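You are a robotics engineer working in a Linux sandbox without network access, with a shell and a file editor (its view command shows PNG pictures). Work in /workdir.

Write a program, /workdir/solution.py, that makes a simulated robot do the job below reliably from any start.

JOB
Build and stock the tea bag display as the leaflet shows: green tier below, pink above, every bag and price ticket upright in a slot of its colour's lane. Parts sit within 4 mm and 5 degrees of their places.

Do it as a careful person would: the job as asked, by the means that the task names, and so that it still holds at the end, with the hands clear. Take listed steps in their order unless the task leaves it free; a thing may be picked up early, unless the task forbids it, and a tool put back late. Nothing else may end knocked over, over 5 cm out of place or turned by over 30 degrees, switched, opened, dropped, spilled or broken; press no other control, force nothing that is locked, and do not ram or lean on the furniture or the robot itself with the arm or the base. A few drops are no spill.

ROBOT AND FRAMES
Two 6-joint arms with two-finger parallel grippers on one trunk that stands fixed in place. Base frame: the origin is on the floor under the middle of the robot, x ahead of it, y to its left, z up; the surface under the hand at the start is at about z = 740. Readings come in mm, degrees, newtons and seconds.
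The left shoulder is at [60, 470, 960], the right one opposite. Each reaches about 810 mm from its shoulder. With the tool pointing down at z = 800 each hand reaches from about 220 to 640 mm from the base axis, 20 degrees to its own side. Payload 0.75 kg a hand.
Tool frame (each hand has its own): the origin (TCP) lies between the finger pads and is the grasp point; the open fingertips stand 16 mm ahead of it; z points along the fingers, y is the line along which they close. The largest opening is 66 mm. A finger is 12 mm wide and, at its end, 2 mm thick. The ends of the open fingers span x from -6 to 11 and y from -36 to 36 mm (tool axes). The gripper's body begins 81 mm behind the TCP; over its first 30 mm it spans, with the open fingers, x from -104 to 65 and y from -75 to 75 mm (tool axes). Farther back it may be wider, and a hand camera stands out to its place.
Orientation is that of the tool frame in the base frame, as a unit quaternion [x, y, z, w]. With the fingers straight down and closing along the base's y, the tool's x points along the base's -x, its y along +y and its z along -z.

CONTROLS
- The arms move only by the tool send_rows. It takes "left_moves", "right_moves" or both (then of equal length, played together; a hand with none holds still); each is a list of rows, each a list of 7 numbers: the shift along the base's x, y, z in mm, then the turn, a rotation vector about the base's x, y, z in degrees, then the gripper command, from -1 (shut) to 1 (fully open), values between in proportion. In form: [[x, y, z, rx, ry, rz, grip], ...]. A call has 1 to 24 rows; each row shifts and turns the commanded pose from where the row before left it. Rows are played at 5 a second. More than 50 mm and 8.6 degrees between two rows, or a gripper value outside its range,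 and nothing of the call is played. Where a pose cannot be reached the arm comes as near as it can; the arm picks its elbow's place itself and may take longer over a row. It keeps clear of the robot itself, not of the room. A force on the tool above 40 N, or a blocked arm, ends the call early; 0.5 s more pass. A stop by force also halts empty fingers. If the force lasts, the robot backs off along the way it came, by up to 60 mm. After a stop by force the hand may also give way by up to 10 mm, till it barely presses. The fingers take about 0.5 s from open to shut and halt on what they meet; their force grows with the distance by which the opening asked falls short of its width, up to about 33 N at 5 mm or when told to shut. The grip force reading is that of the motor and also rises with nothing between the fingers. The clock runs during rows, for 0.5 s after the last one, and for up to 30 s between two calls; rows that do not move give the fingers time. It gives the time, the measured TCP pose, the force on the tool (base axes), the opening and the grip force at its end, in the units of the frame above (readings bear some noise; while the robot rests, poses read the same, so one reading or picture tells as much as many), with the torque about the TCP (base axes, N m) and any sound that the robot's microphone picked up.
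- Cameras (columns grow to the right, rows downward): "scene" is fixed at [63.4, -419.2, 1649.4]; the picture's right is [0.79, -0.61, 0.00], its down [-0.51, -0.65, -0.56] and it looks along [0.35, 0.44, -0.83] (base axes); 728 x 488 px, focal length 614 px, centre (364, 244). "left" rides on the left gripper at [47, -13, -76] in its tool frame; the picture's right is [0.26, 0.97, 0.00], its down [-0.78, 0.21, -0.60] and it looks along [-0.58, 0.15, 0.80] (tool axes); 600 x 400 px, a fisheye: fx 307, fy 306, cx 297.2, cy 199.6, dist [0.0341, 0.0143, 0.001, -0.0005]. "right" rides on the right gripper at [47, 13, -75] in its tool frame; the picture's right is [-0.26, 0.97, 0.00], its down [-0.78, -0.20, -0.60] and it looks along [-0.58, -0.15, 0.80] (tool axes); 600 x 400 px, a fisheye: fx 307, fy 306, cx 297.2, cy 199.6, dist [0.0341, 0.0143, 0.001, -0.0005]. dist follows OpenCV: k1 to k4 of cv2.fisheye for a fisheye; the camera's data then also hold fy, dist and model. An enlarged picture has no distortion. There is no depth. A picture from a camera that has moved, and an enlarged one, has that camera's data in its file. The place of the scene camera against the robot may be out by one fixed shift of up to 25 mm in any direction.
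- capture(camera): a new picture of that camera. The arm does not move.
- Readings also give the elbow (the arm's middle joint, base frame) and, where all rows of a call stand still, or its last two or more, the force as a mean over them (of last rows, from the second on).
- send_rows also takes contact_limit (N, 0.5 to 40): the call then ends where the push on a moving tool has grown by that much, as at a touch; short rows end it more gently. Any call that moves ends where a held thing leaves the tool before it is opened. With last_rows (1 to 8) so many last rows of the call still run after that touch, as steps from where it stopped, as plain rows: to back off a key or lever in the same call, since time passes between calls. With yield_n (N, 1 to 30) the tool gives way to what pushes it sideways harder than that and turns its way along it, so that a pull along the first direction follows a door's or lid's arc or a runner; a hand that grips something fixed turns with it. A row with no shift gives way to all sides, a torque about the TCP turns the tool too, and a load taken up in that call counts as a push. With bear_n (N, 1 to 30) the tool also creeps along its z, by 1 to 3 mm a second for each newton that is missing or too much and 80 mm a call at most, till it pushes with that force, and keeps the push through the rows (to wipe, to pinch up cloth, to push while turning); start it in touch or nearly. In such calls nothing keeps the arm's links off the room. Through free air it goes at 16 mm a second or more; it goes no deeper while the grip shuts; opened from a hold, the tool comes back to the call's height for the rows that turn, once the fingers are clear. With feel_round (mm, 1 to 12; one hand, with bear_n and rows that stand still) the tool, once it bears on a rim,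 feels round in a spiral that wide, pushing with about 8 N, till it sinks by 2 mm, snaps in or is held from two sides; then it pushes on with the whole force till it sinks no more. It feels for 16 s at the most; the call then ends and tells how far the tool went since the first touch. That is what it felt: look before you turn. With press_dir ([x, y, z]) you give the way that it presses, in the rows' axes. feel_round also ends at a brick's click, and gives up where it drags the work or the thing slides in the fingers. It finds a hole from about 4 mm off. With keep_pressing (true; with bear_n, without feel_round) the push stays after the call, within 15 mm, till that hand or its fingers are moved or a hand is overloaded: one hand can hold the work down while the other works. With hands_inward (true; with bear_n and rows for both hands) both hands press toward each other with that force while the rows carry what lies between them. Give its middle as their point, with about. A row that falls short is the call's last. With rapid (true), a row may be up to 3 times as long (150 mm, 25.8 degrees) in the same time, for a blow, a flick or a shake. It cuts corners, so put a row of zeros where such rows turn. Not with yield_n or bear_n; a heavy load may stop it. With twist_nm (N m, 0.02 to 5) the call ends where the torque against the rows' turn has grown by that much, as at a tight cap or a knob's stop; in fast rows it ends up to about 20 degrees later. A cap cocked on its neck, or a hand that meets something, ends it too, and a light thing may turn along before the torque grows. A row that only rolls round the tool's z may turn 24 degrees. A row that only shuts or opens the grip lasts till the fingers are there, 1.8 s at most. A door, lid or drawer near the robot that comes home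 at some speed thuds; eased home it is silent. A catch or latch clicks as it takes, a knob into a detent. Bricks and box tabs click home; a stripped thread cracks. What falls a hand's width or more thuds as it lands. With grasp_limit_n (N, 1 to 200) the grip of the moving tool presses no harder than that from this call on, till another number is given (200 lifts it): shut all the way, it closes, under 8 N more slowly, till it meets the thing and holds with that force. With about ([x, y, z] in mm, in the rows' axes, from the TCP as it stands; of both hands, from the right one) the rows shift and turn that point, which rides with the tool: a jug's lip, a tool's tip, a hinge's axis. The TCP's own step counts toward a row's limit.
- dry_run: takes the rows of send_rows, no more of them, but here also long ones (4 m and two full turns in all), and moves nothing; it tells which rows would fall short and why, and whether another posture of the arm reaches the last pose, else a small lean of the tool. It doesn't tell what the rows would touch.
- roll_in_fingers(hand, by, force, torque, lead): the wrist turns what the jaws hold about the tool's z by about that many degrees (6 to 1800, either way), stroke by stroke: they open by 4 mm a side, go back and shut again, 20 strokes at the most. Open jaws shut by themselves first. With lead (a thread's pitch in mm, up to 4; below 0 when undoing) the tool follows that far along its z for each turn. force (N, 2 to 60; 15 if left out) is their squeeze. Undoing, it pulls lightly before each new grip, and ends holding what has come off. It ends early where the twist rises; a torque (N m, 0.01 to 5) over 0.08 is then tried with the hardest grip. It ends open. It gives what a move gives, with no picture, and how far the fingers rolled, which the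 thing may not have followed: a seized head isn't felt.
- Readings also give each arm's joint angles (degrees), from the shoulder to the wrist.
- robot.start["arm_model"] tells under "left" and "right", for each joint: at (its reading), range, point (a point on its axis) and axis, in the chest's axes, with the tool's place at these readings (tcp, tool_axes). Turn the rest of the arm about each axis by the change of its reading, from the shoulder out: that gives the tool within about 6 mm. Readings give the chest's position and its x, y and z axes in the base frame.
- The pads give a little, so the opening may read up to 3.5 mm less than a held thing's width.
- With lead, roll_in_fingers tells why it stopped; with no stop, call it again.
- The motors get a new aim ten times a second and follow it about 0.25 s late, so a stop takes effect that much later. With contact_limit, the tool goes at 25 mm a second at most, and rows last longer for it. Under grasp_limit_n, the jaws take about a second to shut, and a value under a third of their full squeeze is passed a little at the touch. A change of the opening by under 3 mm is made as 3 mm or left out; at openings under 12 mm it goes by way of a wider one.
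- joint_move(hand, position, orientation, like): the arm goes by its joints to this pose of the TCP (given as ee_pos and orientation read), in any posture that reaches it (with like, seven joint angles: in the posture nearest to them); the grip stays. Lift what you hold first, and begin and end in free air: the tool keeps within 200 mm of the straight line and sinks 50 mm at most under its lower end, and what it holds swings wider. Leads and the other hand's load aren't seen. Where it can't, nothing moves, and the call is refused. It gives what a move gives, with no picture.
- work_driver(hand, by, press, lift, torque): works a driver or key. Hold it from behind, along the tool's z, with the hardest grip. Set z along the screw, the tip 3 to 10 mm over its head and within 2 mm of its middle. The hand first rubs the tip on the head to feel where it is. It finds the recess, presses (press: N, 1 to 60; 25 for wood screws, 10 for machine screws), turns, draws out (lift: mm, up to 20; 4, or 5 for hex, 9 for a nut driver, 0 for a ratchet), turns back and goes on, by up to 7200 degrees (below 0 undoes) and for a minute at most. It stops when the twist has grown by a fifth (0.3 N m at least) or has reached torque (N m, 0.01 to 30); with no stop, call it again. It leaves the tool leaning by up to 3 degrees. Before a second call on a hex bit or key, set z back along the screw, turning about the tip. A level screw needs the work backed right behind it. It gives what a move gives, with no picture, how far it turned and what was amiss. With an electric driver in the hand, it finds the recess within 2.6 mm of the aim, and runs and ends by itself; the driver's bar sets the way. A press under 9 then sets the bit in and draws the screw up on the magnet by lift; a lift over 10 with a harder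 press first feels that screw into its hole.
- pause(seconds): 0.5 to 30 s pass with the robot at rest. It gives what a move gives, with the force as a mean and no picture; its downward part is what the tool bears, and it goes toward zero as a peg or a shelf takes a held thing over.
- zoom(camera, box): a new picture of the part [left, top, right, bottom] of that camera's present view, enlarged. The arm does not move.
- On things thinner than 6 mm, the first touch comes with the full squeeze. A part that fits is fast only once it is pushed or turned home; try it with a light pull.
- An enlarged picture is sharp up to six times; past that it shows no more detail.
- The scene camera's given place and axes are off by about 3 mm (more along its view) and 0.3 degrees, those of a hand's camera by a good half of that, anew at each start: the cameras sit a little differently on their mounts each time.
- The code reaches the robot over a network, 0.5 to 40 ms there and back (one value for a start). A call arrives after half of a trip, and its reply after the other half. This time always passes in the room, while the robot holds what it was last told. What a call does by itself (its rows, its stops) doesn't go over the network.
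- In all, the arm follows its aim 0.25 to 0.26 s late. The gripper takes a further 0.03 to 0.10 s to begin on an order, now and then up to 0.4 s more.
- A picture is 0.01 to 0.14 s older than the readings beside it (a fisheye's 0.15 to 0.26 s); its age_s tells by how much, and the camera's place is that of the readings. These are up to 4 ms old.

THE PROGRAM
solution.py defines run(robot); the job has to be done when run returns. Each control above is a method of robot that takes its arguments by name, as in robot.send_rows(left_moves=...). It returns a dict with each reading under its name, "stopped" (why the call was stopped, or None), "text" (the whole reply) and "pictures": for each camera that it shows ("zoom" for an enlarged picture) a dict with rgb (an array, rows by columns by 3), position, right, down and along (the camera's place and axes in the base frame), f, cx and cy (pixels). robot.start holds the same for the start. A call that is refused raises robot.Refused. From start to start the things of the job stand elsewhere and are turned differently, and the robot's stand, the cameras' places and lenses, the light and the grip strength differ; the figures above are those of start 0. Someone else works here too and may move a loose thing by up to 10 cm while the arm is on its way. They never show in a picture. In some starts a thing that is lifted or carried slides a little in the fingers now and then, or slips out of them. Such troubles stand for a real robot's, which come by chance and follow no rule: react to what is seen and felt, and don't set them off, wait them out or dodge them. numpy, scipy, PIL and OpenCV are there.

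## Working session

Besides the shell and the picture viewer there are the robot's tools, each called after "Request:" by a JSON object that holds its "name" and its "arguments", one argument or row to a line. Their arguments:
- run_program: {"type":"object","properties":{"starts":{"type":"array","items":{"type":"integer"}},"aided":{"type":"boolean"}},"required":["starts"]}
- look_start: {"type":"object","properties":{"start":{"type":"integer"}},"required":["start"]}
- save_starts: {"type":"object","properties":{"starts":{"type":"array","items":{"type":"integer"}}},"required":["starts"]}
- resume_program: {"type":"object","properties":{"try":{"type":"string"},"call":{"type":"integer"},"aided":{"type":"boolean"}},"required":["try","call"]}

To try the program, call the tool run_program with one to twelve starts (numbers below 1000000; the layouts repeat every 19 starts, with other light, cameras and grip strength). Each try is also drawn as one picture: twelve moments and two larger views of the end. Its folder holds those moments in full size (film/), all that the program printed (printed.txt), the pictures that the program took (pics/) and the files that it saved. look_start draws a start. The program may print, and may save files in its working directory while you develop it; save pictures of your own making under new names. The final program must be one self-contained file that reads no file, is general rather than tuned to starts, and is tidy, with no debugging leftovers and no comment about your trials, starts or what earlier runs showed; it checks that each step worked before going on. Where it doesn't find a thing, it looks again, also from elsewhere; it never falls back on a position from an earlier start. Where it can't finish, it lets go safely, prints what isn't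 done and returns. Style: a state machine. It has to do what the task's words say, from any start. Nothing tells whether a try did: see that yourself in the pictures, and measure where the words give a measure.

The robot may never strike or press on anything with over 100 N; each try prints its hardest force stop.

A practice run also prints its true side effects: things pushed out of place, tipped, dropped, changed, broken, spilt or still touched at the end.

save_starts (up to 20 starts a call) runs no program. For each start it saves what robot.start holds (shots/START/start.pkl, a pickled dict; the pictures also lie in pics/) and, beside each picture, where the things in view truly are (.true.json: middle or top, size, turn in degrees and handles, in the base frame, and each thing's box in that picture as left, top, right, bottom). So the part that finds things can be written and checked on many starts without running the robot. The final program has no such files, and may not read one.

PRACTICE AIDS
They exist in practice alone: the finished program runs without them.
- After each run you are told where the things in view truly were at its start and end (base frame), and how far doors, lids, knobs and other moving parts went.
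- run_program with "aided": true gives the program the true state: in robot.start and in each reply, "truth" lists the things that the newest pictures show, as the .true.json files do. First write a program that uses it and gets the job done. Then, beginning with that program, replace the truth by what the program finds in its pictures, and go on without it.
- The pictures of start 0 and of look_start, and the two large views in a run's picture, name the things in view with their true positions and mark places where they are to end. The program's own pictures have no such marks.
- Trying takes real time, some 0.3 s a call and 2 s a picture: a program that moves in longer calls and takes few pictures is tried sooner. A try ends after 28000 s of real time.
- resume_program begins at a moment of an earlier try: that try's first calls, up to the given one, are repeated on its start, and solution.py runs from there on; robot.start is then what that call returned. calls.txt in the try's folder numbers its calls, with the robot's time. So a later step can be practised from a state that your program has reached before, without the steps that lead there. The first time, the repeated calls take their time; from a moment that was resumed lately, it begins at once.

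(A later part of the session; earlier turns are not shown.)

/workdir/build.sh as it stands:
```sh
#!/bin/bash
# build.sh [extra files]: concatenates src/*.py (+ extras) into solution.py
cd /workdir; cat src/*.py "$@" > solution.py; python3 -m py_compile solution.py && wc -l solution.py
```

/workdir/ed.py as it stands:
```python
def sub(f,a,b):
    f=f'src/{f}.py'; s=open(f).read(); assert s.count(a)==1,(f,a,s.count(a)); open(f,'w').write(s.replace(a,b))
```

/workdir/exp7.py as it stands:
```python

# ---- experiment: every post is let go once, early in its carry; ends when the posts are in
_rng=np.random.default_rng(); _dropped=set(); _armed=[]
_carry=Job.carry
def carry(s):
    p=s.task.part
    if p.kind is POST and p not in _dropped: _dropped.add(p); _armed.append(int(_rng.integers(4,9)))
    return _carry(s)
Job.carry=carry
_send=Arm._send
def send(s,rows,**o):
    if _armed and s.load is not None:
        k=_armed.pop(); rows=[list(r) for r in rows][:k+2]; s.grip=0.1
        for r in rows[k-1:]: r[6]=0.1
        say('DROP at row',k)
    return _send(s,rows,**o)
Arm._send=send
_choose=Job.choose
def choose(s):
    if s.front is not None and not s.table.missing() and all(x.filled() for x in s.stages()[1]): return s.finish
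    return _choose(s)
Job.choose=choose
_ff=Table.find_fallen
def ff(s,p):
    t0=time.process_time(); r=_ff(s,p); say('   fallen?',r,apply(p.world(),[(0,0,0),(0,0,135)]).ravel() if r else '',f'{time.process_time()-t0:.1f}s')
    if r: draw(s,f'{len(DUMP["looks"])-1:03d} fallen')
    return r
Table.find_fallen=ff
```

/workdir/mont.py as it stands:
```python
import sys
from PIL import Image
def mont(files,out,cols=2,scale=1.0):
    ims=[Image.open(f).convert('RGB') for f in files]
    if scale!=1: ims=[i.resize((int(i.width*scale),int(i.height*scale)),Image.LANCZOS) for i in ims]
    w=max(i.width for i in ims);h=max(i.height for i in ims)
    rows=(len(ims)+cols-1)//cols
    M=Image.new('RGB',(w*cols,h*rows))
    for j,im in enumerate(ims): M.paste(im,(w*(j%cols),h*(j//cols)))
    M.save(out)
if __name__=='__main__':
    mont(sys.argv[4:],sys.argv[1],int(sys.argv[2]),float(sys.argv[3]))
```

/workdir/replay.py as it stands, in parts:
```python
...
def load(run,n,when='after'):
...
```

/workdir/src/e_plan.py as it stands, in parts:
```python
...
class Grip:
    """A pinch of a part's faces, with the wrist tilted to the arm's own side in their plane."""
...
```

```bash
cd /workdir && python3 - <<'EOF'
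from ed import sub
sub('e_plan','''        return tuple(Grip(tilt, True, offset) for offset in (0, 7, -7, 13, -13) for tilt in (22, 34, 42, 50, 60))''','''        return tuple(Grip(tilt, True, offset) for offset in (0, 10, -10, 13, -13) for tilt in range(30, 91, 10))''')
EOF
(./py t_fall.py 0 1 2 3 4 5 > a.txt 2>&1 & ./py t_fall.py 6 7 8 9 10 11 > b.txt 2>&1; wait; cat a.txt b.txt | sed 's/the post or its place is//'); python3 -c "
import pickle
s=pickle.load(open('shots/0/start.pkl','rb')); print(s['arm_model']['right']['range'])"
```

```text
0 3 [ 302.9 -396.1  423.5 -456.9] stand [ 410.7 -326.9] 3s r 30 o-13 cost 9 to [ -50. -145.]
0 2 [ 247.9 -435.5  324.1 -324.1] stand [ 410.7 -326.9] 8s r 30 o-13 cost 13 to [ -50. -145.]
0 3 [ 455.5 -386.9  584.2 -346.2] stand [ 410.7 -326.9] 1s l 30 o0 cost inf to [ -50. -145.] !!! draw_near  out of reach
1 1 [ 336.9 -467.6  470.  -444.9] stand [ 584.5 -442.2] 19s r 90 o-13 cost 79 to [ -50. -145.]
1 2 [ 509.6 -523.6  421.6 -421.3] stand [ 584.5 -442.2] 10s r 40 o-13 cost 12 to [-50. 145.]
1 3 [ 409.8 -544.3  542.1 -517.4] stand [ 584.5 -442.2] 6s r 80 o-13 cost 58 to [ -50. -145.]
2 3 [ 356.3 -345.5  430.  -458.6] stand [ 465. -369.] 3s r 30 o-13 cost 9 to [ -50. -145.]
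2 1 [ 232.2 -469.3  361.1 -509.5] stand [ 465. -369.] 12s r 80 o-13 cost 59 to [ -50. -145.]
2 1 [ 386.9 -350.1  302.3 -455.4] stand [ 465. -369.] 16s r 60 o-13 cost 33 to [-50. 145.]
3 3 [ 411.9 -488.1  345.3 -370.7] stand [ 613.  -462.8] 2s r 30 o-13 cost 9 to [ -50. -145.]
3 0 [ 538.  -547.   555.7 -413.1] stand [ 613.  -462.8] 20s r 40 o-13 cost 11 to [ 50. 145.]
3 1 [ 498.9 -404.1  629.  -368.3] stand [ 613.  -462.8] 9s l 30 o0 cost inf to [-50. 145.] !!! draw_near  out of reach
4 2 [ 285.2 -394.1  157.3 -437.3] stand [ 382.6 -415.3] 6s l 30 o0 cost inf to [-50. 145.] !!! draw_near  out of reach
4 3 [ 382.9 -608.9  346.1 -479. ] stand [ 382.6 -415.3] 4s r 30 o-13 cost 9 to [ -50. -145.]
4 1 [ 246.2 -168.8  220.  -301.3] stand [ 382.6 -415.3] 12s r 40 o-13 cost 11 to [-50. 145.]
5 2 [ 310.3 -388.3  441.9 -358.2] stand [ 512.  -353.4] 9s r 90 o-13 cost 80 to [ -50. -145.]
5 3 [ 535.8 -476.4  414.9 -416.4] stand [ 512.  -353.4] 3s r 50 o-13 cost 21 to [ -50. -145.]
5 2 [ 471.3 -260.   378.7 -358.2] stand [ 512.  -353.4] 7s r 80 o-13 cost 58 to [ -50. -145.]
6 1 [ 475.2 -457.3  355.2 -395.5] stand [ 546.5 -415.4] 12s r 70 o-13 cost 47 to [ -50. -145.]
6 2 [ 496.4 -468.3  364.7 -497.9] stand [ 546.5 -415.4] 9s r 80 o-13 cost 63 to [ -50. -145.]
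6 0 [ 336.7 -510.7  440.5 -597. ] stand [ 546.5 -415.4] 22s r 40 o-13 cost 11 to [ 50. 145.]
7 3 [ 423.4 -314.8  427.9 -449.8] stand [ 492. -303.] 2s r 30 o-13 cost 10 to [ -50. -145.]
7 2 [ 555.7 -408.5  582.7 -276.2] stand [ 492. -303.] 8s r 50 o-13 cost 18 to [-50. 145.]
7 3 [ 430.1 -387.7  420.7 -522.4] stand [ 492. -303.] 2s r 30 o-13 cost 10 to [ -50. -145.]
8 2 [ 438.6 -514.7  307.5 -547.1] stand [ 510. -422.] 8s r 50 o-13 cost 18 to [-50. 145.]
8 1 [ 269.3 -499.5  320.7 -374.7] stand [ 510. -422.] 27s r 50 o-13 cost 19 to [-50. 145.]
8 1 [ 537.7 -479.5  670.7 -502.3] stand [ 510. -422.] 10s l 30 o0 cost inf to [-50. 145.] !!! draw_near  out of reach
9 1 [ 515.4 -478.4  382.4 -501.6] stand [ 459.5 -357.5] 16s r 50 o-13 cost 19 to [-50. 145.]
9 3 [ 264.5 -177.2  269.3 -312.1] stand [ 459.5 -357.5] 5s r 50 o-13 cost 17 to [ -50. -145.]
9 0 [ 402.8 -275.3  392.4 -409.9] stand [ 459.5 -357.5] 25s r 90 o-10 cost 83 to [ -50. -145.]
10 3 [ 416.6 -467.5  525.5 -547.3] stand [ 559.1 -444.8] 2s r 50 o-13 cost 19 to [ -50. -145.]
10 3 [ 499.6 -570.   437.7 -450. ] stand [ 559.1 -444.8] 4s r 40 o-13 cost 11 to [ -50. -145.]
10 3 [ 398.  -494.2  504.6 -577. ] stand [ 559.1 -444.8] 2s r 50 o-13 cost 18 to [ -50. -145.]
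11 0 [ 582.7 -175.5  606.9 -308.3] stand [ 516.  -339.9] 22s r 40 o-13 cost 14 to [ 50. 145.]
11 0 [ 433.3 -321.1  491.1 -443.1] stand [ 516.  -339.9] 18s r 40 o-13 cost 11 to [ 50. 145.]
11 2 [ 496.3 -533.6  595.3 -441.8] stand [ 516.  -339.9] 9s r 40 o-13 cost 14 to [-50. 145.]
[[-175.0, 175.0], [-104.0, 70.0], [0.0, 0.0], [2.0, 178.0], [-175.0, 175.0], [-105.0, 126.0], [-175.0, 175.0]]
```

```bash
cd /workdir && ./build.sh dbg.py exp7.py
```

```text
2235 solution.py
```

Request:
{"name": "run_program", "arguments": {
  "starts": [174,1,2,4,5,7],
  "aided": true
}}

```text
start 174: the program ran to its end; ended at 717 s after 375 calls; force stops 0; side effects: rack post on the floor; picture: runs/037_start174/film.png
truly, at the start (base frame, mm): green rack tier middle [570.0, -67.0, 761.0], turned -90.0 degrees; pink rack tier middle [409.0, -41.0, 761.0], turned -93.0 degrees; yellow-tagged tea bag middle [391.0, 195.0, 799.0], turned -87.0 degrees; red-tagged tea bag middle [437.0, 197.0, 799.0], turned -87.0 degrees; blue-tagged tea bag middle [483.0, 200.0, 799.0], turned -87.0 degrees; blue-tagged tea bag middle [529.0, 203.0, 799.0], turned -87.0 degrees; yellow-tagged tea bag middle [575.0, 205.0, 799.0], turned -87.0 degrees; red-tagged tea bag middle [621.0, 208.0, 799.0], turned -87.0 degrees; red-tagged tea bag middle [375.0, -300.0, 799.0], turned -89.0 degrees; blue-tagged tea bag middle [421.0, -299.0, 799.0], turned -89.0 degrees; yellow-tagged tea bag middle [467.0, -298.0, 799.0], turned -89.0 degrees; red-tagged tea bag middle [513.0, -297.0, 799.0], turned -89.0 degrees; yellow-tagged tea bag middle [559.0, -295.0, 799.0], turned -89.0 degrees; blue-tagged tea bag middle [605.0, -294.0, 799.0], turned -89.0 degrees; rack post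 middle [592.0, -436.0, 815.0], turned -98.0 degrees; rack post middle [639.0, -443.0, 815.0], turned -98.0 degrees
truly, at the end (base frame, mm): green rack tier middle [408.0, -28.0, 761.0], turned -90.0 degrees; pink rack tier middle [553.0, -22.0, 761.0], turned -90.0 degrees; yellow-tagged tea bag middle [390.0, 195.0, 799.0], turned -87.0 degrees; red-tagged tea bag middle [436.0, 197.0, 799.0], turned -87.0 degrees; blue-tagged tea bag middle [383.0, -111.0, 816.0], turned -90.0 degrees; blue-tagged tea bag middle [435.0, -110.0, 816.0], turned -89.0 degrees; yellow-tagged tea bag middle [384.0, -29.0, 816.0], turned -90.0 degrees; red-tagged tea bag middle [620.0, 208.0, 799.0], turned -87.0 degrees; red-tagged tea bag middle [382.0, 55.0, 816.0], turned -90.0 degrees; blue-tagged tea bag middle [421.0, -299.0, 799.0], turned -89.0 degrees; yellow-tagged tea bag middle [434.0, -27.0, 816.0], turned -89.0 degrees; red-tagged tea bag middle [432.0, 55.0, 816.0], turned -90.0 degrees; yellow-tagged tea bag middle [559.0, -295.0, 799.0], turned -89.0 degrees; blue-tagged tea bag middle [604.0, -294.0, 799.0], turned -89.0 degrees; rack post middle [583.0, -316.0, 756.0], turned -179.0 degrees; rack post middle [636.0, -443.0, 815.0], turned -97.0 degrees
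Setback: the pink tier is not where it was
Setback: the post has left the fingers
Setback: the post has left the fingers
The post was not found.
Not done: posts (0 of 4 in place); pink tier on the posts (0 of 1 in place); pink tier's bags (0 of 6 in place); price tickets (0 of 3 in place)

start 1: the program ran to its end; ended at 955 s after 488 calls; force stops 0; side effects: rack post on the floor; picture: runs/037_start1/film.png
truly, at the start (base frame, mm): green rack tier middle [531.0, -35.0, 761.0], turned -85.0 degrees; pink rack tier middle [352.0, -31.0, 761.0], turned -90.0 degrees; yellow-tagged tea bag middle [325.0, 200.0, 799.0], turned -86.0 degrees; red-tagged tea bag middle [371.0, 204.0, 799.0], turned -86.0 degrees; blue-tagged tea bag middle [417.0, 207.0, 799.0], turned -86.0 degrees; blue-tagged tea bag middle [463.0, 211.0, 799.0], turned -86.0 degrees; yellow-tagged tea bag middle [509.0, 214.0, 799.0], turned -86.0 degrees; red-tagged tea bag middle [555.0, 218.0, 799.0], turned -86.0 degrees; red-tagged tea bag middle [348.0, -289.0, 799.0], turned -89.0 degrees; blue-tagged tea bag middle [394.0, -288.0, 799.0], turned -89.0 degrees; yellow-tagged tea bag middle [440.0, -287.0, 799.0], turned -89.0 degrees; red-tagged tea bag middle [486.0, -286.0, 799.0], turned -89.0 degrees; yellow-tagged tea bag middle [532.0, -285.0, 799.0], turned -89.0 degrees; blue-tagged tea bag middle [578.0, -284.0, 799.0], turned -89.0 degrees; rack post middle [564.0, -415.0, 815.0], turned -99.0 degrees; rack post middle [612.0, -422.0, 815.0], turned -99.0 degrees
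truly, at the end (base frame, mm): green rack tier middle [351.0, -20.0, 761.0], turned -89.0 degrees; pink rack tier middle [497.0, -11.0, 761.0], turned -90.0 degrees; yellow-tagged tea bag middle [325.0, -20.0, 816.0], turned -89.0 degrees; red-tagged tea bag middle [371.0, 204.0, 799.0], turned -86.0 degrees; blue-tagged tea bag middle [327.0, -105.0, 816.0], turned -90.0 degrees; blue-tagged tea bag middle [378.0, -103.0, 816.0], turned -89.0 degrees; yellow-tagged tea bag middle [375.0, -19.0, 816.0], turned -90.0 degrees; red-tagged tea bag middle [554.0, 218.0, 799.0], turned -86.0 degrees; red-tagged tea bag middle [325.0, 63.0, 816.0], turned -90.0 degrees; blue-tagged tea bag middle [394.0, -288.0, 799.0], turned -89.0 degrees; yellow-tagged tea bag middle [440.0, -287.0, 799.0], turned -89.0 degrees; red-tagged tea bag middle [375.0, 63.0, 816.0], turned -90.0 degrees; yellow-tagged tea bag middle [532.0, -285.0, 799.0], turned -89.0 degrees; blue-tagged tea bag middle [577.0, -284.0, 799.0], turned -89.0 degrees; rack post middle [556.0, -316.0, 756.0], turned -179.0 degrees; rack post middle [75.0, -403.0, 10.0], turned 81.0 degrees
Setback: the post has left the fingers
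Setback: the post is not where it seemed to be
Setback: the post has left the fingers
Setback: the post has left the fingers
Setback: the post has left the fingers
Setback: the right arm was stopped: stopped in row 7 (right hand): the held thing left the tool; the commanded pose is now the measured one
The post was not found.
Not done: posts (2 of 4 in place); pink tier on the posts (0 of 1 in place); pink tier's bags (0 of 6 in place); price tickets (0 of 3 in place)

start 2: the program ran to its end; ended at 745 s after 366 calls; force stops 0; side effects: none; picture: runs/037_start2/film.png
truly, at the start (base frame, mm): green rack tier middle [538.0, -13.0, 761.0], turned -87.0 degrees; pink rack tier middle [362.0, -2.0, 761.0], turned -86.0 degrees; yellow-tagged tea bag middle [333.0, 260.0, 799.0], turned -93.0 degrees; red-tagged tea bag middle [379.0, 257.0, 799.0], turned -93.0 degrees; blue-tagged tea bag middle [425.0, 255.0, 799.0], turned -93.0 degrees; blue-tagged tea bag middle [471.0, 253.0, 799.0], turned -93.0 degrees; yellow-tagged tea bag middle [517.0, 251.0, 799.0], turned -93.0 degrees; red-tagged tea bag middle [563.0, 249.0, 799.0], turned -93.0 degrees; red-tagged tea bag middle [361.0, -252.0, 799.0], turned -88.0 degrees; blue-tagged tea bag middle [407.0, -251.0, 799.0], turned -88.0 degrees; yellow-tagged tea bag middle [453.0, -249.0, 799.0], turned -88.0 degrees; red-tagged tea bag middle [499.0, -248.0, 799.0], turned -88.0 degrees; yellow-tagged tea bag middle [545.0, -246.0, 799.0], turned -88.0 degrees; blue-tagged tea bag middle [591.0, -245.0, 799.0], turned -88.0 degrees; rack post middle [441.0, -345.0, 815.0], turned -89.0 degrees; rack post middle [489.0, -345.0, 815.0], turned -89.0 degrees
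truly, at the end (base frame, mm): green rack tier middle [359.0, -5.0, 761.0], turned -90.0 degrees; pink rack tier middle [501.0, -6.0, 761.0], turned -90.0 degrees; yellow-tagged tea bag middle [385.0, -6.0, 816.0], turned -91.0 degrees; red-tagged tea bag middle [380.0, 257.0, 799.0], turned -93.0 degrees; blue-tagged tea bag middle [334.0, -88.0, 816.0], turned -90.0 degrees; blue-tagged tea bag middle [385.0, -88.0, 816.0], turned -90.0 degrees; yellow-tagged tea bag middle [518.0, 251.0, 799.0], turned -93.0 degrees; red-tagged tea bag middle [564.0, 249.0, 799.0], turned -93.0 degrees; red-tagged tea bag middle [385.0, 78.0, 816.0], turned -90.0 degrees; blue-tagged tea bag middle [407.0, -251.0, 799.0], turned -88.0 degrees; yellow-tagged tea bag middle [333.0, -3.0, 816.0], turned -90.0 degrees; red-tagged tea bag middle [335.0, 78.0, 816.0], turned -91.0 degrees; yellow-tagged tea bag middle [545.0, -246.0, 799.0], turned -88.0 degrees; blue-tagged tea bag middle [591.0, -245.0, 799.0], turned -88.0 degrees; rack post middle [308.0, -149.0, 829.0], turned -32.0 degrees; rack post middle [408.0, -151.0, 829.0], turned 8.0 degrees
Setback: the post has left the fingers
Setback: the post has left the fingers
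Setback: the post has left the fingers
Setback: the post has left the fingers
Not done: pink tier on the posts (0 of 1 in place); pink tier's bags (0 of 6 in place); price tickets (0 of 3 in place)

start 4: the program ran to its end; ended at 877 s after 465 calls; force stops 0; side effects: none; picture: runs/037_start4/film.png
truly, at the start (base frame, mm): green rack tier middle [535.0, -50.0, 761.0], turned -90.0 degrees; pink rack tier middle [376.0, -46.0, 761.0], turned -90.0 degrees; yellow-tagged tea bag middle [324.0, 211.0, 799.0], turned -97.0 degrees; red-tagged tea bag middle [370.0, 205.0, 799.0], turned -97.0 degrees; blue-tagged tea bag middle [416.0, 200.0, 799.0], turned -97.0 degrees; blue-tagged tea bag middle [461.0, 195.0, 799.0], turned -97.0 degrees; yellow-tagged tea bag middle [507.0, 189.0, 799.0], turned -97.0 degrees; red-tagged tea bag middle [553.0, 184.0, 799.0], turned -97.0 degrees; red-tagged tea bag middle [309.0, -273.0, 799.0], turned -91.0 degrees; blue-tagged tea bag middle [355.0, -273.0, 799.0], turned -91.0 degrees; yellow-tagged tea bag middle [401.0, -274.0, 799.0], turned -91.0 degrees; red-tagged tea bag middle [447.0, -275.0, 799.0], turned -91.0 degrees; yellow-tagged tea bag middle [493.0, -276.0, 799.0], turned -91.0 degrees; blue-tagged tea bag middle [539.0, -277.0, 799.0], turned -91.0 degrees; rack post middle [369.0, -384.0, 815.0], turned -112.0 degrees; rack post middle [414.0, -402.0, 815.0], turned -112.0 degrees
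truly, at the end (base frame, mm): green rack tier middle [384.0, -15.0, 761.0], turned -90.0 degrees; pink rack tier middle [529.0, -28.0, 761.0], turned -90.0 degrees; yellow-tagged tea bag middle [409.0, -17.0, 816.0], turned -90.0 degrees; red-tagged tea bag middle [370.0, 205.0, 799.0], turned -97.0 degrees; blue-tagged tea bag middle [360.0, -98.0, 816.0], turned -90.0 degrees; blue-tagged tea bag middle [411.0, -98.0, 816.0], turned -89.0 degrees; yellow-tagged tea bag middle [360.0, -16.0, 816.0], turned -90.0 degrees; red-tagged tea bag middle [553.0, 184.0, 799.0], turned -97.0 degrees; red-tagged tea bag middle [408.0, 68.0, 816.0], turned -90.0 degrees; blue-tagged tea bag middle [355.0, -273.0, 799.0], turned -91.0 degrees; yellow-tagged tea bag middle [401.0, -274.0, 799.0], turned -91.0 degrees; red-tagged tea bag middle [360.0, 70.0, 816.0], turned -90.0 degrees; yellow-tagged tea bag middle [493.0, -276.0, 799.0], turned -91.0 degrees; blue-tagged tea bag middle [539.0, -277.0, 799.0], turned -91.0 degrees; rack post middle [378.0, -292.0, 756.0], turned -1.0 degrees; rack post middle [425.0, -268.0, 756.0], turned -1.0 degrees
Setback: the post has left the fingers
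Setback: the post has left the fingers
Setback: the post has left the fingers
The post was not found.
Not done: posts (1 of 4 in place); pink tier on the posts (0 of 1 in place); pink tier's bags (0 of 6 in place); price tickets (0 of 3 in place)

start 5: the program ran to its end; ended at 1088 s after 552 calls; force stops 0; side effects: none; picture: runs/037_start5/film.png
truly, at the start (base frame, mm): green rack tier middle [535.0, 50.0, 761.0], turned -90.0 degrees; pink rack tier middle [380.0, 49.0, 761.0], turned -90.0 degrees; yellow-tagged tea bag middle [313.0, 313.0, 799.0], turned -93.0 degrees; red-tagged tea bag middle [359.0, 311.0, 799.0], turned -93.0 degrees; blue-tagged tea bag middle [405.0, 308.0, 799.0], turned -93.0 degrees; blue-tagged tea bag middle [451.0, 306.0, 799.0], turned -93.0 degrees; yellow-tagged tea bag middle [497.0, 303.0, 799.0], turned -93.0 degrees; red-tagged tea bag middle [543.0, 300.0, 799.0], turned -93.0 degrees; red-tagged tea bag middle [309.0, -191.0, 799.0], turned -87.0 degrees; blue-tagged tea bag middle [355.0, -188.0, 799.0], turned -87.0 degrees; yellow-tagged tea bag middle [401.0, -186.0, 799.0], turned -87.0 degrees; red-tagged tea bag middle [447.0, -183.0, 799.0], turned -87.0 degrees; yellow-tagged tea bag middle [493.0, -181.0, 799.0], turned -87.0 degrees; blue-tagged tea bag middle [539.0, -178.0, 799.0], turned -87.0 degrees; rack post middle [486.0, -332.0, 815.0], turned -83.0 degrees; rack post middle [533.0, -327.0, 815.0], turned -83.0 degrees
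truly, at the end (base frame, mm): green rack tier middle [380.0, 39.0, 761.0], turned -90.0 degrees; pink rack tier middle [524.0, 44.0, 761.0], turned -90.0 degrees; yellow-tagged tea bag middle [313.0, 313.0, 799.0], turned -93.0 degrees; red-tagged tea bag middle [359.0, 311.0, 799.0], turned -93.0 degrees; blue-tagged tea bag middle [356.0, -44.0, 816.0], turned -90.0 degrees; blue-tagged tea bag middle [405.0, -44.0, 816.0], turned -89.0 degrees; yellow-tagged tea bag middle [497.0, 303.0, 799.0], turned -93.0 degrees; red-tagged tea bag middle [406.0, 123.0, 816.0], turned -90.0 degrees; red-tagged tea bag middle [308.0, -191.0, 799.0], turned -87.0 degrees; blue-tagged tea bag middle [354.0, -188.0, 799.0], turned -87.0 degrees; yellow-tagged tea bag middle [356.0, 40.0, 816.0], turned -90.0 degrees; red-tagged tea bag middle [356.0, 120.0, 816.0], turned -90.0 degrees; yellow-tagged tea bag middle [407.0, 41.0, 816.0], turned -90.0 degrees; blue-tagged tea bag middle [538.0, -178.0, 799.0], turned -87.0 degrees; rack post middle [471.0, -288.0, 765.0], turned -81.0 degrees; rack post middle [431.0, -105.0, 829.0], turned 46.0 degrees
Setback: the post has left the fingers
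Setback: the post has left the fingers
Setback: the post is not where it seemed to be
Setback: the post has left the fingers
Setback: the post is not where it was
Setback: the post has left the fingers
Setback: the post or its place is out of reach
Setback: the post or its place is out of reach
Setback: the post or its place is out of reach
Setback: the post or its place is out of reach
Setback: the post or its place is out of reach
Setback: the post or its place is out of reach
Setback: the post or its place is out of reach
Not done: posts (3 of 4 in place); pink tier on the posts (0 of 1 in place); pink tier's bags (0 of 6 in place); price tickets (0 of 3 in place)

start 7: the program ran to its end; ended at 955 s after 523 calls; force stops 0; side effects: none; picture: runs/037_start7/film.png
truly, at the start (base frame, mm): green rack tier middle [539.0, 97.0, 761.0], turned -99.0 degrees; pink rack tier middle [353.0, 85.0, 761.0], turned -87.0 degrees; yellow-tagged tea bag middle [310.0, 355.0, 799.0], turned -96.0 degrees; red-tagged tea bag middle [356.0, 351.0, 799.0], turned -96.0 degrees; blue-tagged tea bag middle [402.0, 346.0, 799.0], turned -96.0 degrees; blue-tagged tea bag middle [448.0, 341.0, 799.0], turned -96.0 degrees; yellow-tagged tea bag middle [494.0, 337.0, 799.0], turned -96.0 degrees; red-tagged tea bag middle [539.0, 332.0, 799.0], turned -96.0 degrees; red-tagged tea bag middle [330.0, -145.0, 799.0], turned -90.0 degrees; blue-tagged tea bag middle [376.0, -145.0, 799.0], turned -90.0 degrees; yellow-tagged tea bag middle [422.0, -145.0, 799.0], turned -90.0 degrees; red-tagged tea bag middle [468.0, -145.0, 799.0], turned -90.0 degrees; yellow-tagged tea bag middle [514.0, -145.0, 799.0], turned -90.0 degrees; blue-tagged tea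 bag middle [560.0, -145.0, 799.0], turned -90.0 degrees; rack post middle [467.0, -280.0, 815.0], turned -87.0 degrees; rack post middle [515.0, -278.0, 815.0], turned -87.0 degrees
truly, at the end (base frame, mm): green rack tier middle [348.0, 74.0, 761.0], turned -91.0 degrees; pink rack tier middle [493.0, 73.0, 761.0], turned -90.0 degrees; yellow-tagged tea bag middle [310.0, 355.0, 799.0], turned -96.0 degrees; red-tagged tea bag middle [356.0, 351.0, 799.0], turned -96.0 degrees; blue-tagged tea bag middle [373.0, -10.0, 816.0], turned -90.0 degrees; blue-tagged tea bag middle [322.0, -10.0, 816.0], turned -90.0 degrees; yellow-tagged tea bag middle [493.0, 337.0, 800.0], turned -96.0 degrees; red-tagged tea bag middle [375.0, 156.0, 816.0], turned -91.0 degrees; red-tagged tea bag middle [330.0, -145.0, 799.0], turned -90.0 degrees; blue-tagged tea bag middle [376.0, -145.0, 799.0], turned -90.0 degrees; yellow-tagged tea bag middle [323.0, 73.0, 816.0], turned -91.0 degrees; red-tagged tea bag middle [326.0, 156.0, 816.0], turned -90.0 degrees; yellow-tagged tea bag middle [372.0, 71.0, 816.0], turned -90.0 degrees; blue-tagged tea bag middle [560.0, -145.0, 799.0], turned -90.0 degrees; rack post middle [471.0, -196.0, 773.0], turned -32.0 degrees; rack post middle [515.0, -278.0, 815.0], turned -87.0 degrees
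Setback: the green tier is not where it was
Setback: the post has left the fingers
Setback: the post has left the fingers
Setback: the post has left the fingers
Setback: the post is not where it seemed to be
Setback: the post is not where it seemed to be
Setback: the post is not where it seemed to be
Setback: the post is not where it seemed to be
Setback: the post is not where it seemed to be
Setback: the post is not where it seemed to be
Setback: the post is not where it seemed to be
Setback: the post is not where it seemed to be
Setback: the post is not where it seemed to be
Not done: posts (0 of 4 in place); pink tier on the posts (0 of 1 in place); pink tier's bags (0 of 6 in place); price tickets (0 of 3 in place)
```

```bash
cd /workdir; for s in 174 1 2 4 5 7; do echo "== $s"; awk '/^TASK.*post/{p=1} p' runs/037_start$s/log.txt | grep -v "^   move\|^   look\|^  search\|REPLY\|^  approach\|^  recover\|fallen? False" | grep "TASK\|DROP\|fallen\|^!\|judge\|unjam\|opening" | cut -c1-150 | sed 's/Grip(tilt=//; s/camera_above=True, //' | uniq | head -34; done
```

```text
== 174
TASK right post from [ 591.1 -436.4  748. ] to [456.3 118.2 762. ] 40, offset=0) cost 6.9 t=472.8
   opening 17.6 19.8
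DROP at row 7
!Trouble('the post has left the fingers')
   fallen? True [ 683.2 -104.1  751.9  674.6 -238.8  750.3] 0.4s
TASK right post from [ 584.8 -484.6  748. ] to [ 458.7 -172.4  762. ] 8, offset=0) cost 2.8 t=553.8
   opening 18.8 18.2
DROP at row 6
!Trouble('the post has left the fingers')
== 1
TASK right post from [ 559.7 -419.9  748. ] to [399.1 121.9 762. ] 34, offset=0) cost 5.2 t=397.6
   opening 18.5 18.0
DROP at row 7
!Trouble('the post has left the fingers')
   fallen? True [ 652.8 -130.1  760.4  659.5 -264.9  756.4] 0.4s
!Trouble('the post is not where it seemed to be')
   fallen? True [ 657.3 -119.5  733.4  661.4 -253.8  746.6] 0.4s
TASK right post from [ 552.2 -466.8  748. ] to [ 400.5 -167.7  762. ] 15, offset=0) cost 2.5 t=474.2
   opening 18.7 17.5
DROP at row 4
!Trouble('the post has left the fingers')
TASK right post from [ 552.2 -466.9  748. ] to [ 400.5 -167.5  762. ] 15, offset=0) cost 2.6 t=517.4
   opening 18.9 17.6
TASK right post from [ 599.4 -474.8  747.9] to [299.  122.3 762. ] 28, offset=0) cost 3.4 t=561.4
   opening 18.5 17.8
DROP at row 5
!Trouble('the post has left the fingers')
TASK right post from [ 599.4 -474.9  748. ] to [299.  122.4 762. ] 28, offset=0) cost 3.4 t=606.9
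   opening 18.5 17.8
TASK right post from [ 607.  -427.5  747.9] to [ 300.6 -167.6  762. ] 22, offset=0) cost 2.1 t=654.2
   opening 18.5 18.2
DROP at row 6
!Trouble('the post has left the fingers')
   fallen? True [ 716.  -436.5  752.6  598.1 -442.9  818.1] 0.4s
TASK right post from [ 720.9 -436.9  751.4] to [ 299.8 -167.9  762. ] 40, offset=-10) cost 4.5 t=710.2
   opening 17.8 18.0
  unjam c372
  unjam c376
  unjam c382
  unjam c387
!Trouble('the right arm was stopped: stopped in row 7 (right hand): the held thing left the tool; the commanded pose is now the measured one')
== 2
TASK right post from [ 497.8 -388.4  748. ] to [414.1 143.6 762. ] 40, offset=0) cost 6.3 t=385.2
   opening 18.2 18.2
DROP at row 6
!Trouble('the post has left the fingers')
TASK right post from [ 497.9 -388.5  748. ] to [414.  143.7 762. ] 40, offset=0) cost 6.4 t=430.0
   opening 17.5 19.5
TASK right post from [ 496.8 -340.8  748. ] to [ 414.2 -146.8  762. ] 15, offset=0) cost 2.1 t=482.2
   opening 18.8 19.3
DROP at row 7
!Trouble('the post has left the fingers')
TASK right post from [ 496.8 -340.4  748. ] to [ 414.2 -147.   762. ] 15, offset=0) cost 2.1 t=528.1
   opening 18.5 19.3
TASK right post from [ 449.9 -389.7  747.9] to [313.9 143.4 762. ] 34, offset=0) cost 3.7 t=567.9
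   opening 18.0 19.1
DROP at row 5
!Trouble('the post has left the fingers')
TASK right post from [ 448.6 -341.7  748. ] to [314.  143.5 762. ] 34, offset=0) cost 3.5 t=610.8
   opening 18.0 19.6
DROP at row 7
!Trouble('the post has left the fingers')
TASK right post from [ 449.6 -389.5  747.3] to [313.9 143.2 762. ] 34, offset=0) cost 3.7 t=654.9
   opening 18.0 19.0
TASK right post from [ 447.8 -341.6  747.9] to [ 314.1 -146.8  762. ] 22, offset=0) cost 1.6 t=695.7
   opening 18.8 19.6
== 4
TASK right post from [ 366.4 -380.6  748. ] to [429.6 134.8 762. ] 40, offset=0) cost 6.0 t=446.9
   opening 17.9 18.5
DROP at row 5
!Trouble('the post has left the fingers')
   fallen? True [621.7 135.7 779.5 622.4   0.7 779.7] 0.4s
TASK right post from [ 349.1 -425.9  747.9] to [ 431.6 -155.4  762. ] 15, offset=0) cost 2.5 t=615.6
   opening 18.2 18.5
DROP at row 5
!Trouble('the post has left the fingers')
TASK right post from [ 348.9 -425.8  748. ] to [ 431.6 -155.4  762. ] 15, offset=0) cost 2.5 t=660.8
   opening 18.2 18.7
TASK right post from [ 411.4 -399.3  747.9] to [329.3 133.5 762. ] 34, offset=0) cost 3.4 t=707.5
   opening 17.9 18.8
DROP at row 6
!Trouble('the post has left the fingers')
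== 5
TASK right post from [ 481.4 -334.6  748. ] to [ 327.2 -108.   762. ] 22, offset=0) cost 3.4 t=498.1
   opening 18.8 19.7
DROP at row 6
!Trouble('the post has left the fingers')
   fallen? True [ 433.8 -231.8  768.6  514.7 -339.5  777.5] 0.4s
TASK right post from [ 529.3 -329.5  747.9] to [ 427.3 -108.1  762. ] 15, offset=0) cost 2.4 t=560.3
   opening 18.4 18.9
DROP at row 8
!Trouble('the post has left the fingers')
   fallen? True [ 523.9 -245.3  758.8  407.9 -213.6  820.1] 0.4s
!Trouble('the post is not where it seemed to be')
   fallen? True [ 527.3 -250.3  746.4  399.3 -233.5  785.7] 0.5s
TASK right post from [ 534.3 -377.6  747.9] to [ 427.6 -108.3  762. ] 15, offset=0) cost 2.3 t=680.2
   opening 18.8 19.3
DROP at row 6
!Trouble('the post has left the fingers')
   fallen? True [ 532.3 -505.4  755.7  531.  -371.2  769.4] 0.4s
TASK right post from [ 487.  -382.6  748. ] to [ 427.7 -108.   762. ] 22, offset=0) cost 2.0 t=741.6
!Trouble('the post is not where it was')
TASK right post from [ 488.1 -401.9  748. ] to [ 427.6 -108.   762. ] 22, offset=0) cost 2.0 t=822.2
   opening 19.3 18.9
DROP at row 8
!Trouble('the post has left the fingers')
   fallen? True [ 611.3 -338.4  749.4  485.4 -365.6  789.7] 0.4s
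TASK right post from [ 529.1 -249.6  746.3] to [ 429.1 -107.6  762. ] 70, offset=-13) cost 38.8 t=885.9
   opening 18.9 19.3
TASK right post from [ 610.6 -338.8  747. ] to [ 328.2 -108.2  762. ] 70, offset=-13) cost 47.5 t=936.6
   opening 18.9 19.0
TASK right post from [ 531.5 -506.7  750.7] to [327.4 182.  762. ] 50, offset=-13) cost 13.9 t=988.2
   opening 18.8 19.0
TASK left post from [ 430.  -236.7  752.2] to [427.7 182.1 762. ] 30, offset=0) cost inf t=1049.1
!Trouble('the post or its place is out of reach')
TASK left post from [ 430.  -236.7  752.2] to [427.7 182.1 762. ] 30, offset=0) cost inf t=1055.4
!Trouble('the post or its place is out of reach')
== 7
TASK right post from [ 476.9 -329.   748. ] to [303.  -71.5 762. ] 22, offset=0) cost 3.4 t=472.2
   opening 18.7 19.0
DROP at row 5
!Trouble('the post has left the fingers')
TASK right post from [ 524.7 -326.9  748. ] to [302.8 -71.4 762. ] 22, offset=0) cost 3.3 t=517.5
   opening 18.5 18.5
DROP at row 6
!Trouble('the post has left the fingers')
TASK right post from [ 474.  -281.3  747.9] to [302.8 -71.4 762. ] 22, offset=0) cost 3.7 t=556.7
   opening 18.7 19.2
DROP at row 6
!Trouble('the post has left the fingers')
   fallen? True [ 656.    13.4  783.1  654.2 -121.5  788.3] 0.4s
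!Trouble('the post is not where it seemed to be')
   fallen? True [668.6  38.2 741.9 668.7 -96.8 739.3] 0.4s
!Trouble('the post is not where it seemed to be')
   fallen? True [ 665.2    9.2  755.7  653.4 -120.6  790.8] 0.4s
!Trouble('the post is not where it seemed to be')
   fallen? True [ 665.3    9.4  755.2  653.7 -120.5  789.8] 0.4s
!Trouble('the post is not where it seemed to be')
   fallen? True [ 665.7    7.7  754.6  652.7 -121.2  792.6] 0.4s
!Trouble('the post is not where it seemed to be')
   fallen? True [ 656.2   12.5  783.4  654.1 -122.4  787.8] 0.4s
!Trouble('the post is not where it seemed to be')
   fallen? True [668.4 -97.2 737.4 668.1  37.7 743. ] 0.4s
!Trouble('the post is not where it seemed to be')
   fallen? True [ 655.6   12.2  783.8  653.7 -122.8  787.5] 0.4s
!Trouble('the post is not where it seemed to be')
   fallen? True [668.9 -96.  735.9 668.4  38.9 742. ] 0.4s
!Trouble('the post is not where it seemed to be')
```

```bash
cd /workdir && for s in 174 1 4 5 7; do echo "== $s"; grep -n "look\|fallen? True\|DROP\|^  search\|size_up" runs/037_start$s/log.txt | awk '/DROP/{d=1} d&&/look/{l=$3} /fallen\? True/{printf "F%s ",l} /DROP/{printf "| drop after %s: ",l} END{print "last",l}'; done; ls runs/037_start4/L*.jpg | wc -l
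```

```text
== 174
| drop after : F58 | drop after 61: last 84
== 1
| drop after : F49 F51 | drop after 54: | drop after 61: | drop after 68: F70 last 105
== 4
| drop after : F74 | drop after 77: | drop after 84: last 108
== 5
| drop after : F64 | drop after 70: F78 F83 | drop after 89: F90 | drop after 109: F111 last 127
== 7
| drop after : | drop after 56: | drop after 59: F73 F75 F84 F94 F103 F113 F115 F124 F126 last 126
109
```

```bash
cd /workdir/runs && python3 ../mont.py /workdir/m.png 4 0.66 037_start174/L05[1-4].jpg 037_start1/L04[7-9].jpg 037_start4/L05[6-7].jpg 037_start7/L06[1-3].jpg 037_start5/L064.jpg 037_start5/L066.jpg 037_start5/L083.jpg 037_start5/L127.jpg
```

```text
(no output)
```

View /workdir/m.png

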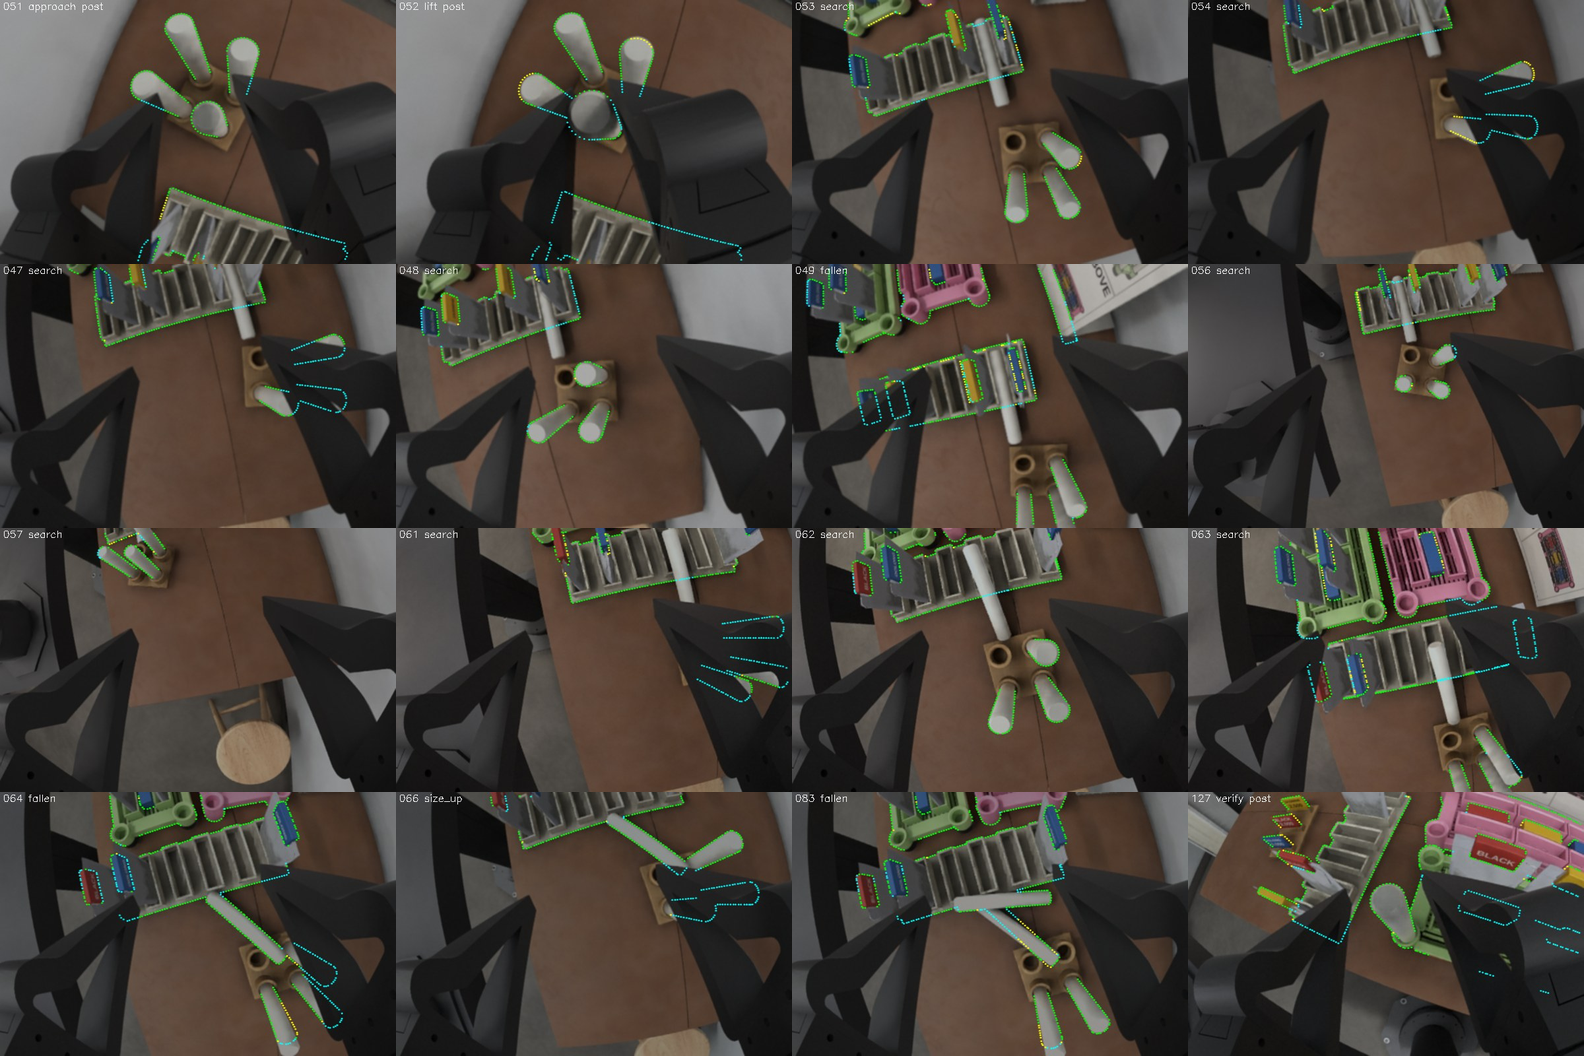

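```bash
cd /workdir/runs && awk '/TASK right post from \[ 720/{p=1} p' 037_start1/log.txt | cut -c1-210 | head -44; python3 ../mont.py /workdir/m.png 4 0.66 037_start1/L07[0-9].jpg 037_start1/L08[0-1].jpg
```

```text
TASK right post from [ 720.9 -436.9  751.4] to [ 299.8 -167.9  762. ] Grip(tilt=40, camera_above=True, offset=-10) cost 4.5 t=710.2
   move c359 r by [  26.5   80.1 -103.8] off [ 0.5  0.1 -1.5 -0.   0.2 -0.2] f [ 6.5  0.  -2.7] o 38.0 
   look 72 c360 0.1s hand [-1.3 -1.7  0.1 -0.  -0.1  0.3] all [51 99] part [41 76] seat [ 729.5 -436.1  745.5   49.8  -55.7  -74.3] BAD post[10 23] post[41 76]
  grasp c360
   move c361 r by [  5.9   8.5 -17.3] off [ 0.5  0.3  1.7 -0.2  0.1  0. ] f [-0.4 -1.3  2. ] o 38.0 
   move c362 r by [ -0.5  -0.6 -39.7] off [ 0.3 -0.5  1.5 -0.1 -0.3  0.2] f [1.2 1.2 2.8] o 38.0 
   opening 17.8 18.0
  lift c363
   move c364 r by [ 0. -0. 38.] off [-3.4 -1.2 -4.2 -0.1  0.4 -0.2] f [-0.3 -0.9 -4.6] o 17.8 
   look 73 c365 0.2s hand [-0.1 -0.1 -0.4 -0.1  0.1  0. ] all [15 47] part [11 36] inhand [-0.   1.2 -0.   0.2  0.   0. ] sd [1.7 0.8 3.4] BAD post[11 36]
  carry c365
   move c369 r by [-309.2  275.5   87.6] off [-0.5 -0.1  0.9  0.3 -0.   0.2] f [-6.1 -7.7 -0.3] o 17.8 
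  align c369
   look 74 c370 0.3s hand [-0.   0.2 -0.2  0.   0.1 -0.1] all [242 292] part [ 5 35] inhand [-0.   1.2 -0.   0.2  0.   0. ] sd [2.4 2.9 1.1] BAD pink tier[ 8 15] post[ 5 35]
   move c371 r by [  0.6  -0.7 -10.6] off [-0.1  0.5  0.5 -0.   0.1  0.2] f [-0.9 -1.5  4.1] o 17.8 
  insert c371
   move c372 r by [  0.1  -0.5 -12. ] off [-1.6 -1.2 10.7 -0.3  0.4  0.1] f [ 2.9  3.7 18. ] o 17.8 
  unjam c372
   move c373 r by [ 1.6  1.2 10.8] off [-0.1 -0.2 -0.1 -0.   0.1 -0. ] f [ 0.2 -0.2 -5.1] o 17.8 
  align c373
   look 75 c374 0.3s hand [-0.1 -0.  -0.1  0.   0.  -0. ] all [243 285] part [ 7 36] inhand [-0.   1.2 -0.   0.2  0.   0. ] sd [3.3 3.9 1.5] BAD post[ 7 36]
   move c375 r by [ 0.3  0.4 -9.8] off [ 0.2 -0.4 -0.1 -0.1  0.1  0.1] f [-1.   0.4  3.9] o 17.8 
  insert c375
   move c376 r by [ -0.2   0.4 -12. ] off [-1.6 -0.4 11.1 -0.1  0.4 -0.2] f [-0.1  1.7 18.1] o 18.1 
  unjam c376
   move c377 r by [ 1.6  0.4 10.9] off [ 0.1 -0.1 -0.3  0.   0.2 -0.2] f [ 0.2  1.8 -4.5] o 18.1 
  align c377
   look 76 c378 0.4s hand [-0.  0. -0. -0.  0. -0.] all [231 287] part [ 4 36] inhand [-0.   1.2 -0.   0.2  0.   0. ] sd [4.  4.7 1.8] BAD post[ 4 36]
   move c379 r by [-0.1  1.6 -9.7] off [ 1.2 -0.5 -0.3  0.1 -0.1 -0.1] f [-1.1 -2.1  3.6] o 18.1 
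   move c380 r by [-1.2  0.5  0.3] off [ 0.7 -0.7  0.1 -0.2 -0.1 -0.2] f [1.4 1.1 2.9] o 18.1 
   move c381 r by [-0.7  0.7 -0.1] off [-0.2  0.7  0.7  0.2 -0.1 -0.1] f [ 5.3  6.1 -1.3] o 18.1 
  insert c381
   move c382 r by [  0.2  -0.7 -12. ] off [-0.9 -0.2 10.8  0.2  0.1  0.1] f [-4.1 -4.8 14.3] o 18.1 
  unjam c382
   move c383 r by [ 0.9  0.2 10.6] off [-0.2  0.8  0.2  0.2  0.   0.1] f [ 0.9  0.5 -3.6] o 18.1 
  align c383
   look 77 c384 0.3s hand [-0.   0.  -0.   0.   0.1 -0. ] all [236 289] part [ 5 36] inhand [-0.   1.2 -0.   0.2  0.   0. ] sd [4.6 5.4 2.1] BAD post[ 5 36]
   move c385 r by [  0.2  -3.6 -10.2] off [ 0.5  0.7  1.5  0.2 -0.   0.3] f [1.4 0.8 2.3] o 18.1 
   move c386 r by [-0.5 -0.7 -1.5] off [ 0.4  0.1 -0.3  0.1 -0.   0.1] f [1.1 2.2 4.7] o 17.8 
  insert c386
   move c387 r by [ -0.4  -0.1 -12. ] off [-1.4  0.3 11.6 -0.   0.2 -0.4] f [ 1.2  2.6 18.2] o 18.1 
  unjam c387
   move c388 r by [ 1.4 -0.3 10.7] off [ 1.3 -0.   1.5  0.2  0.  -0.1] f [ 3.2  3.5 -3. ] o 18.1 
  align c388
```

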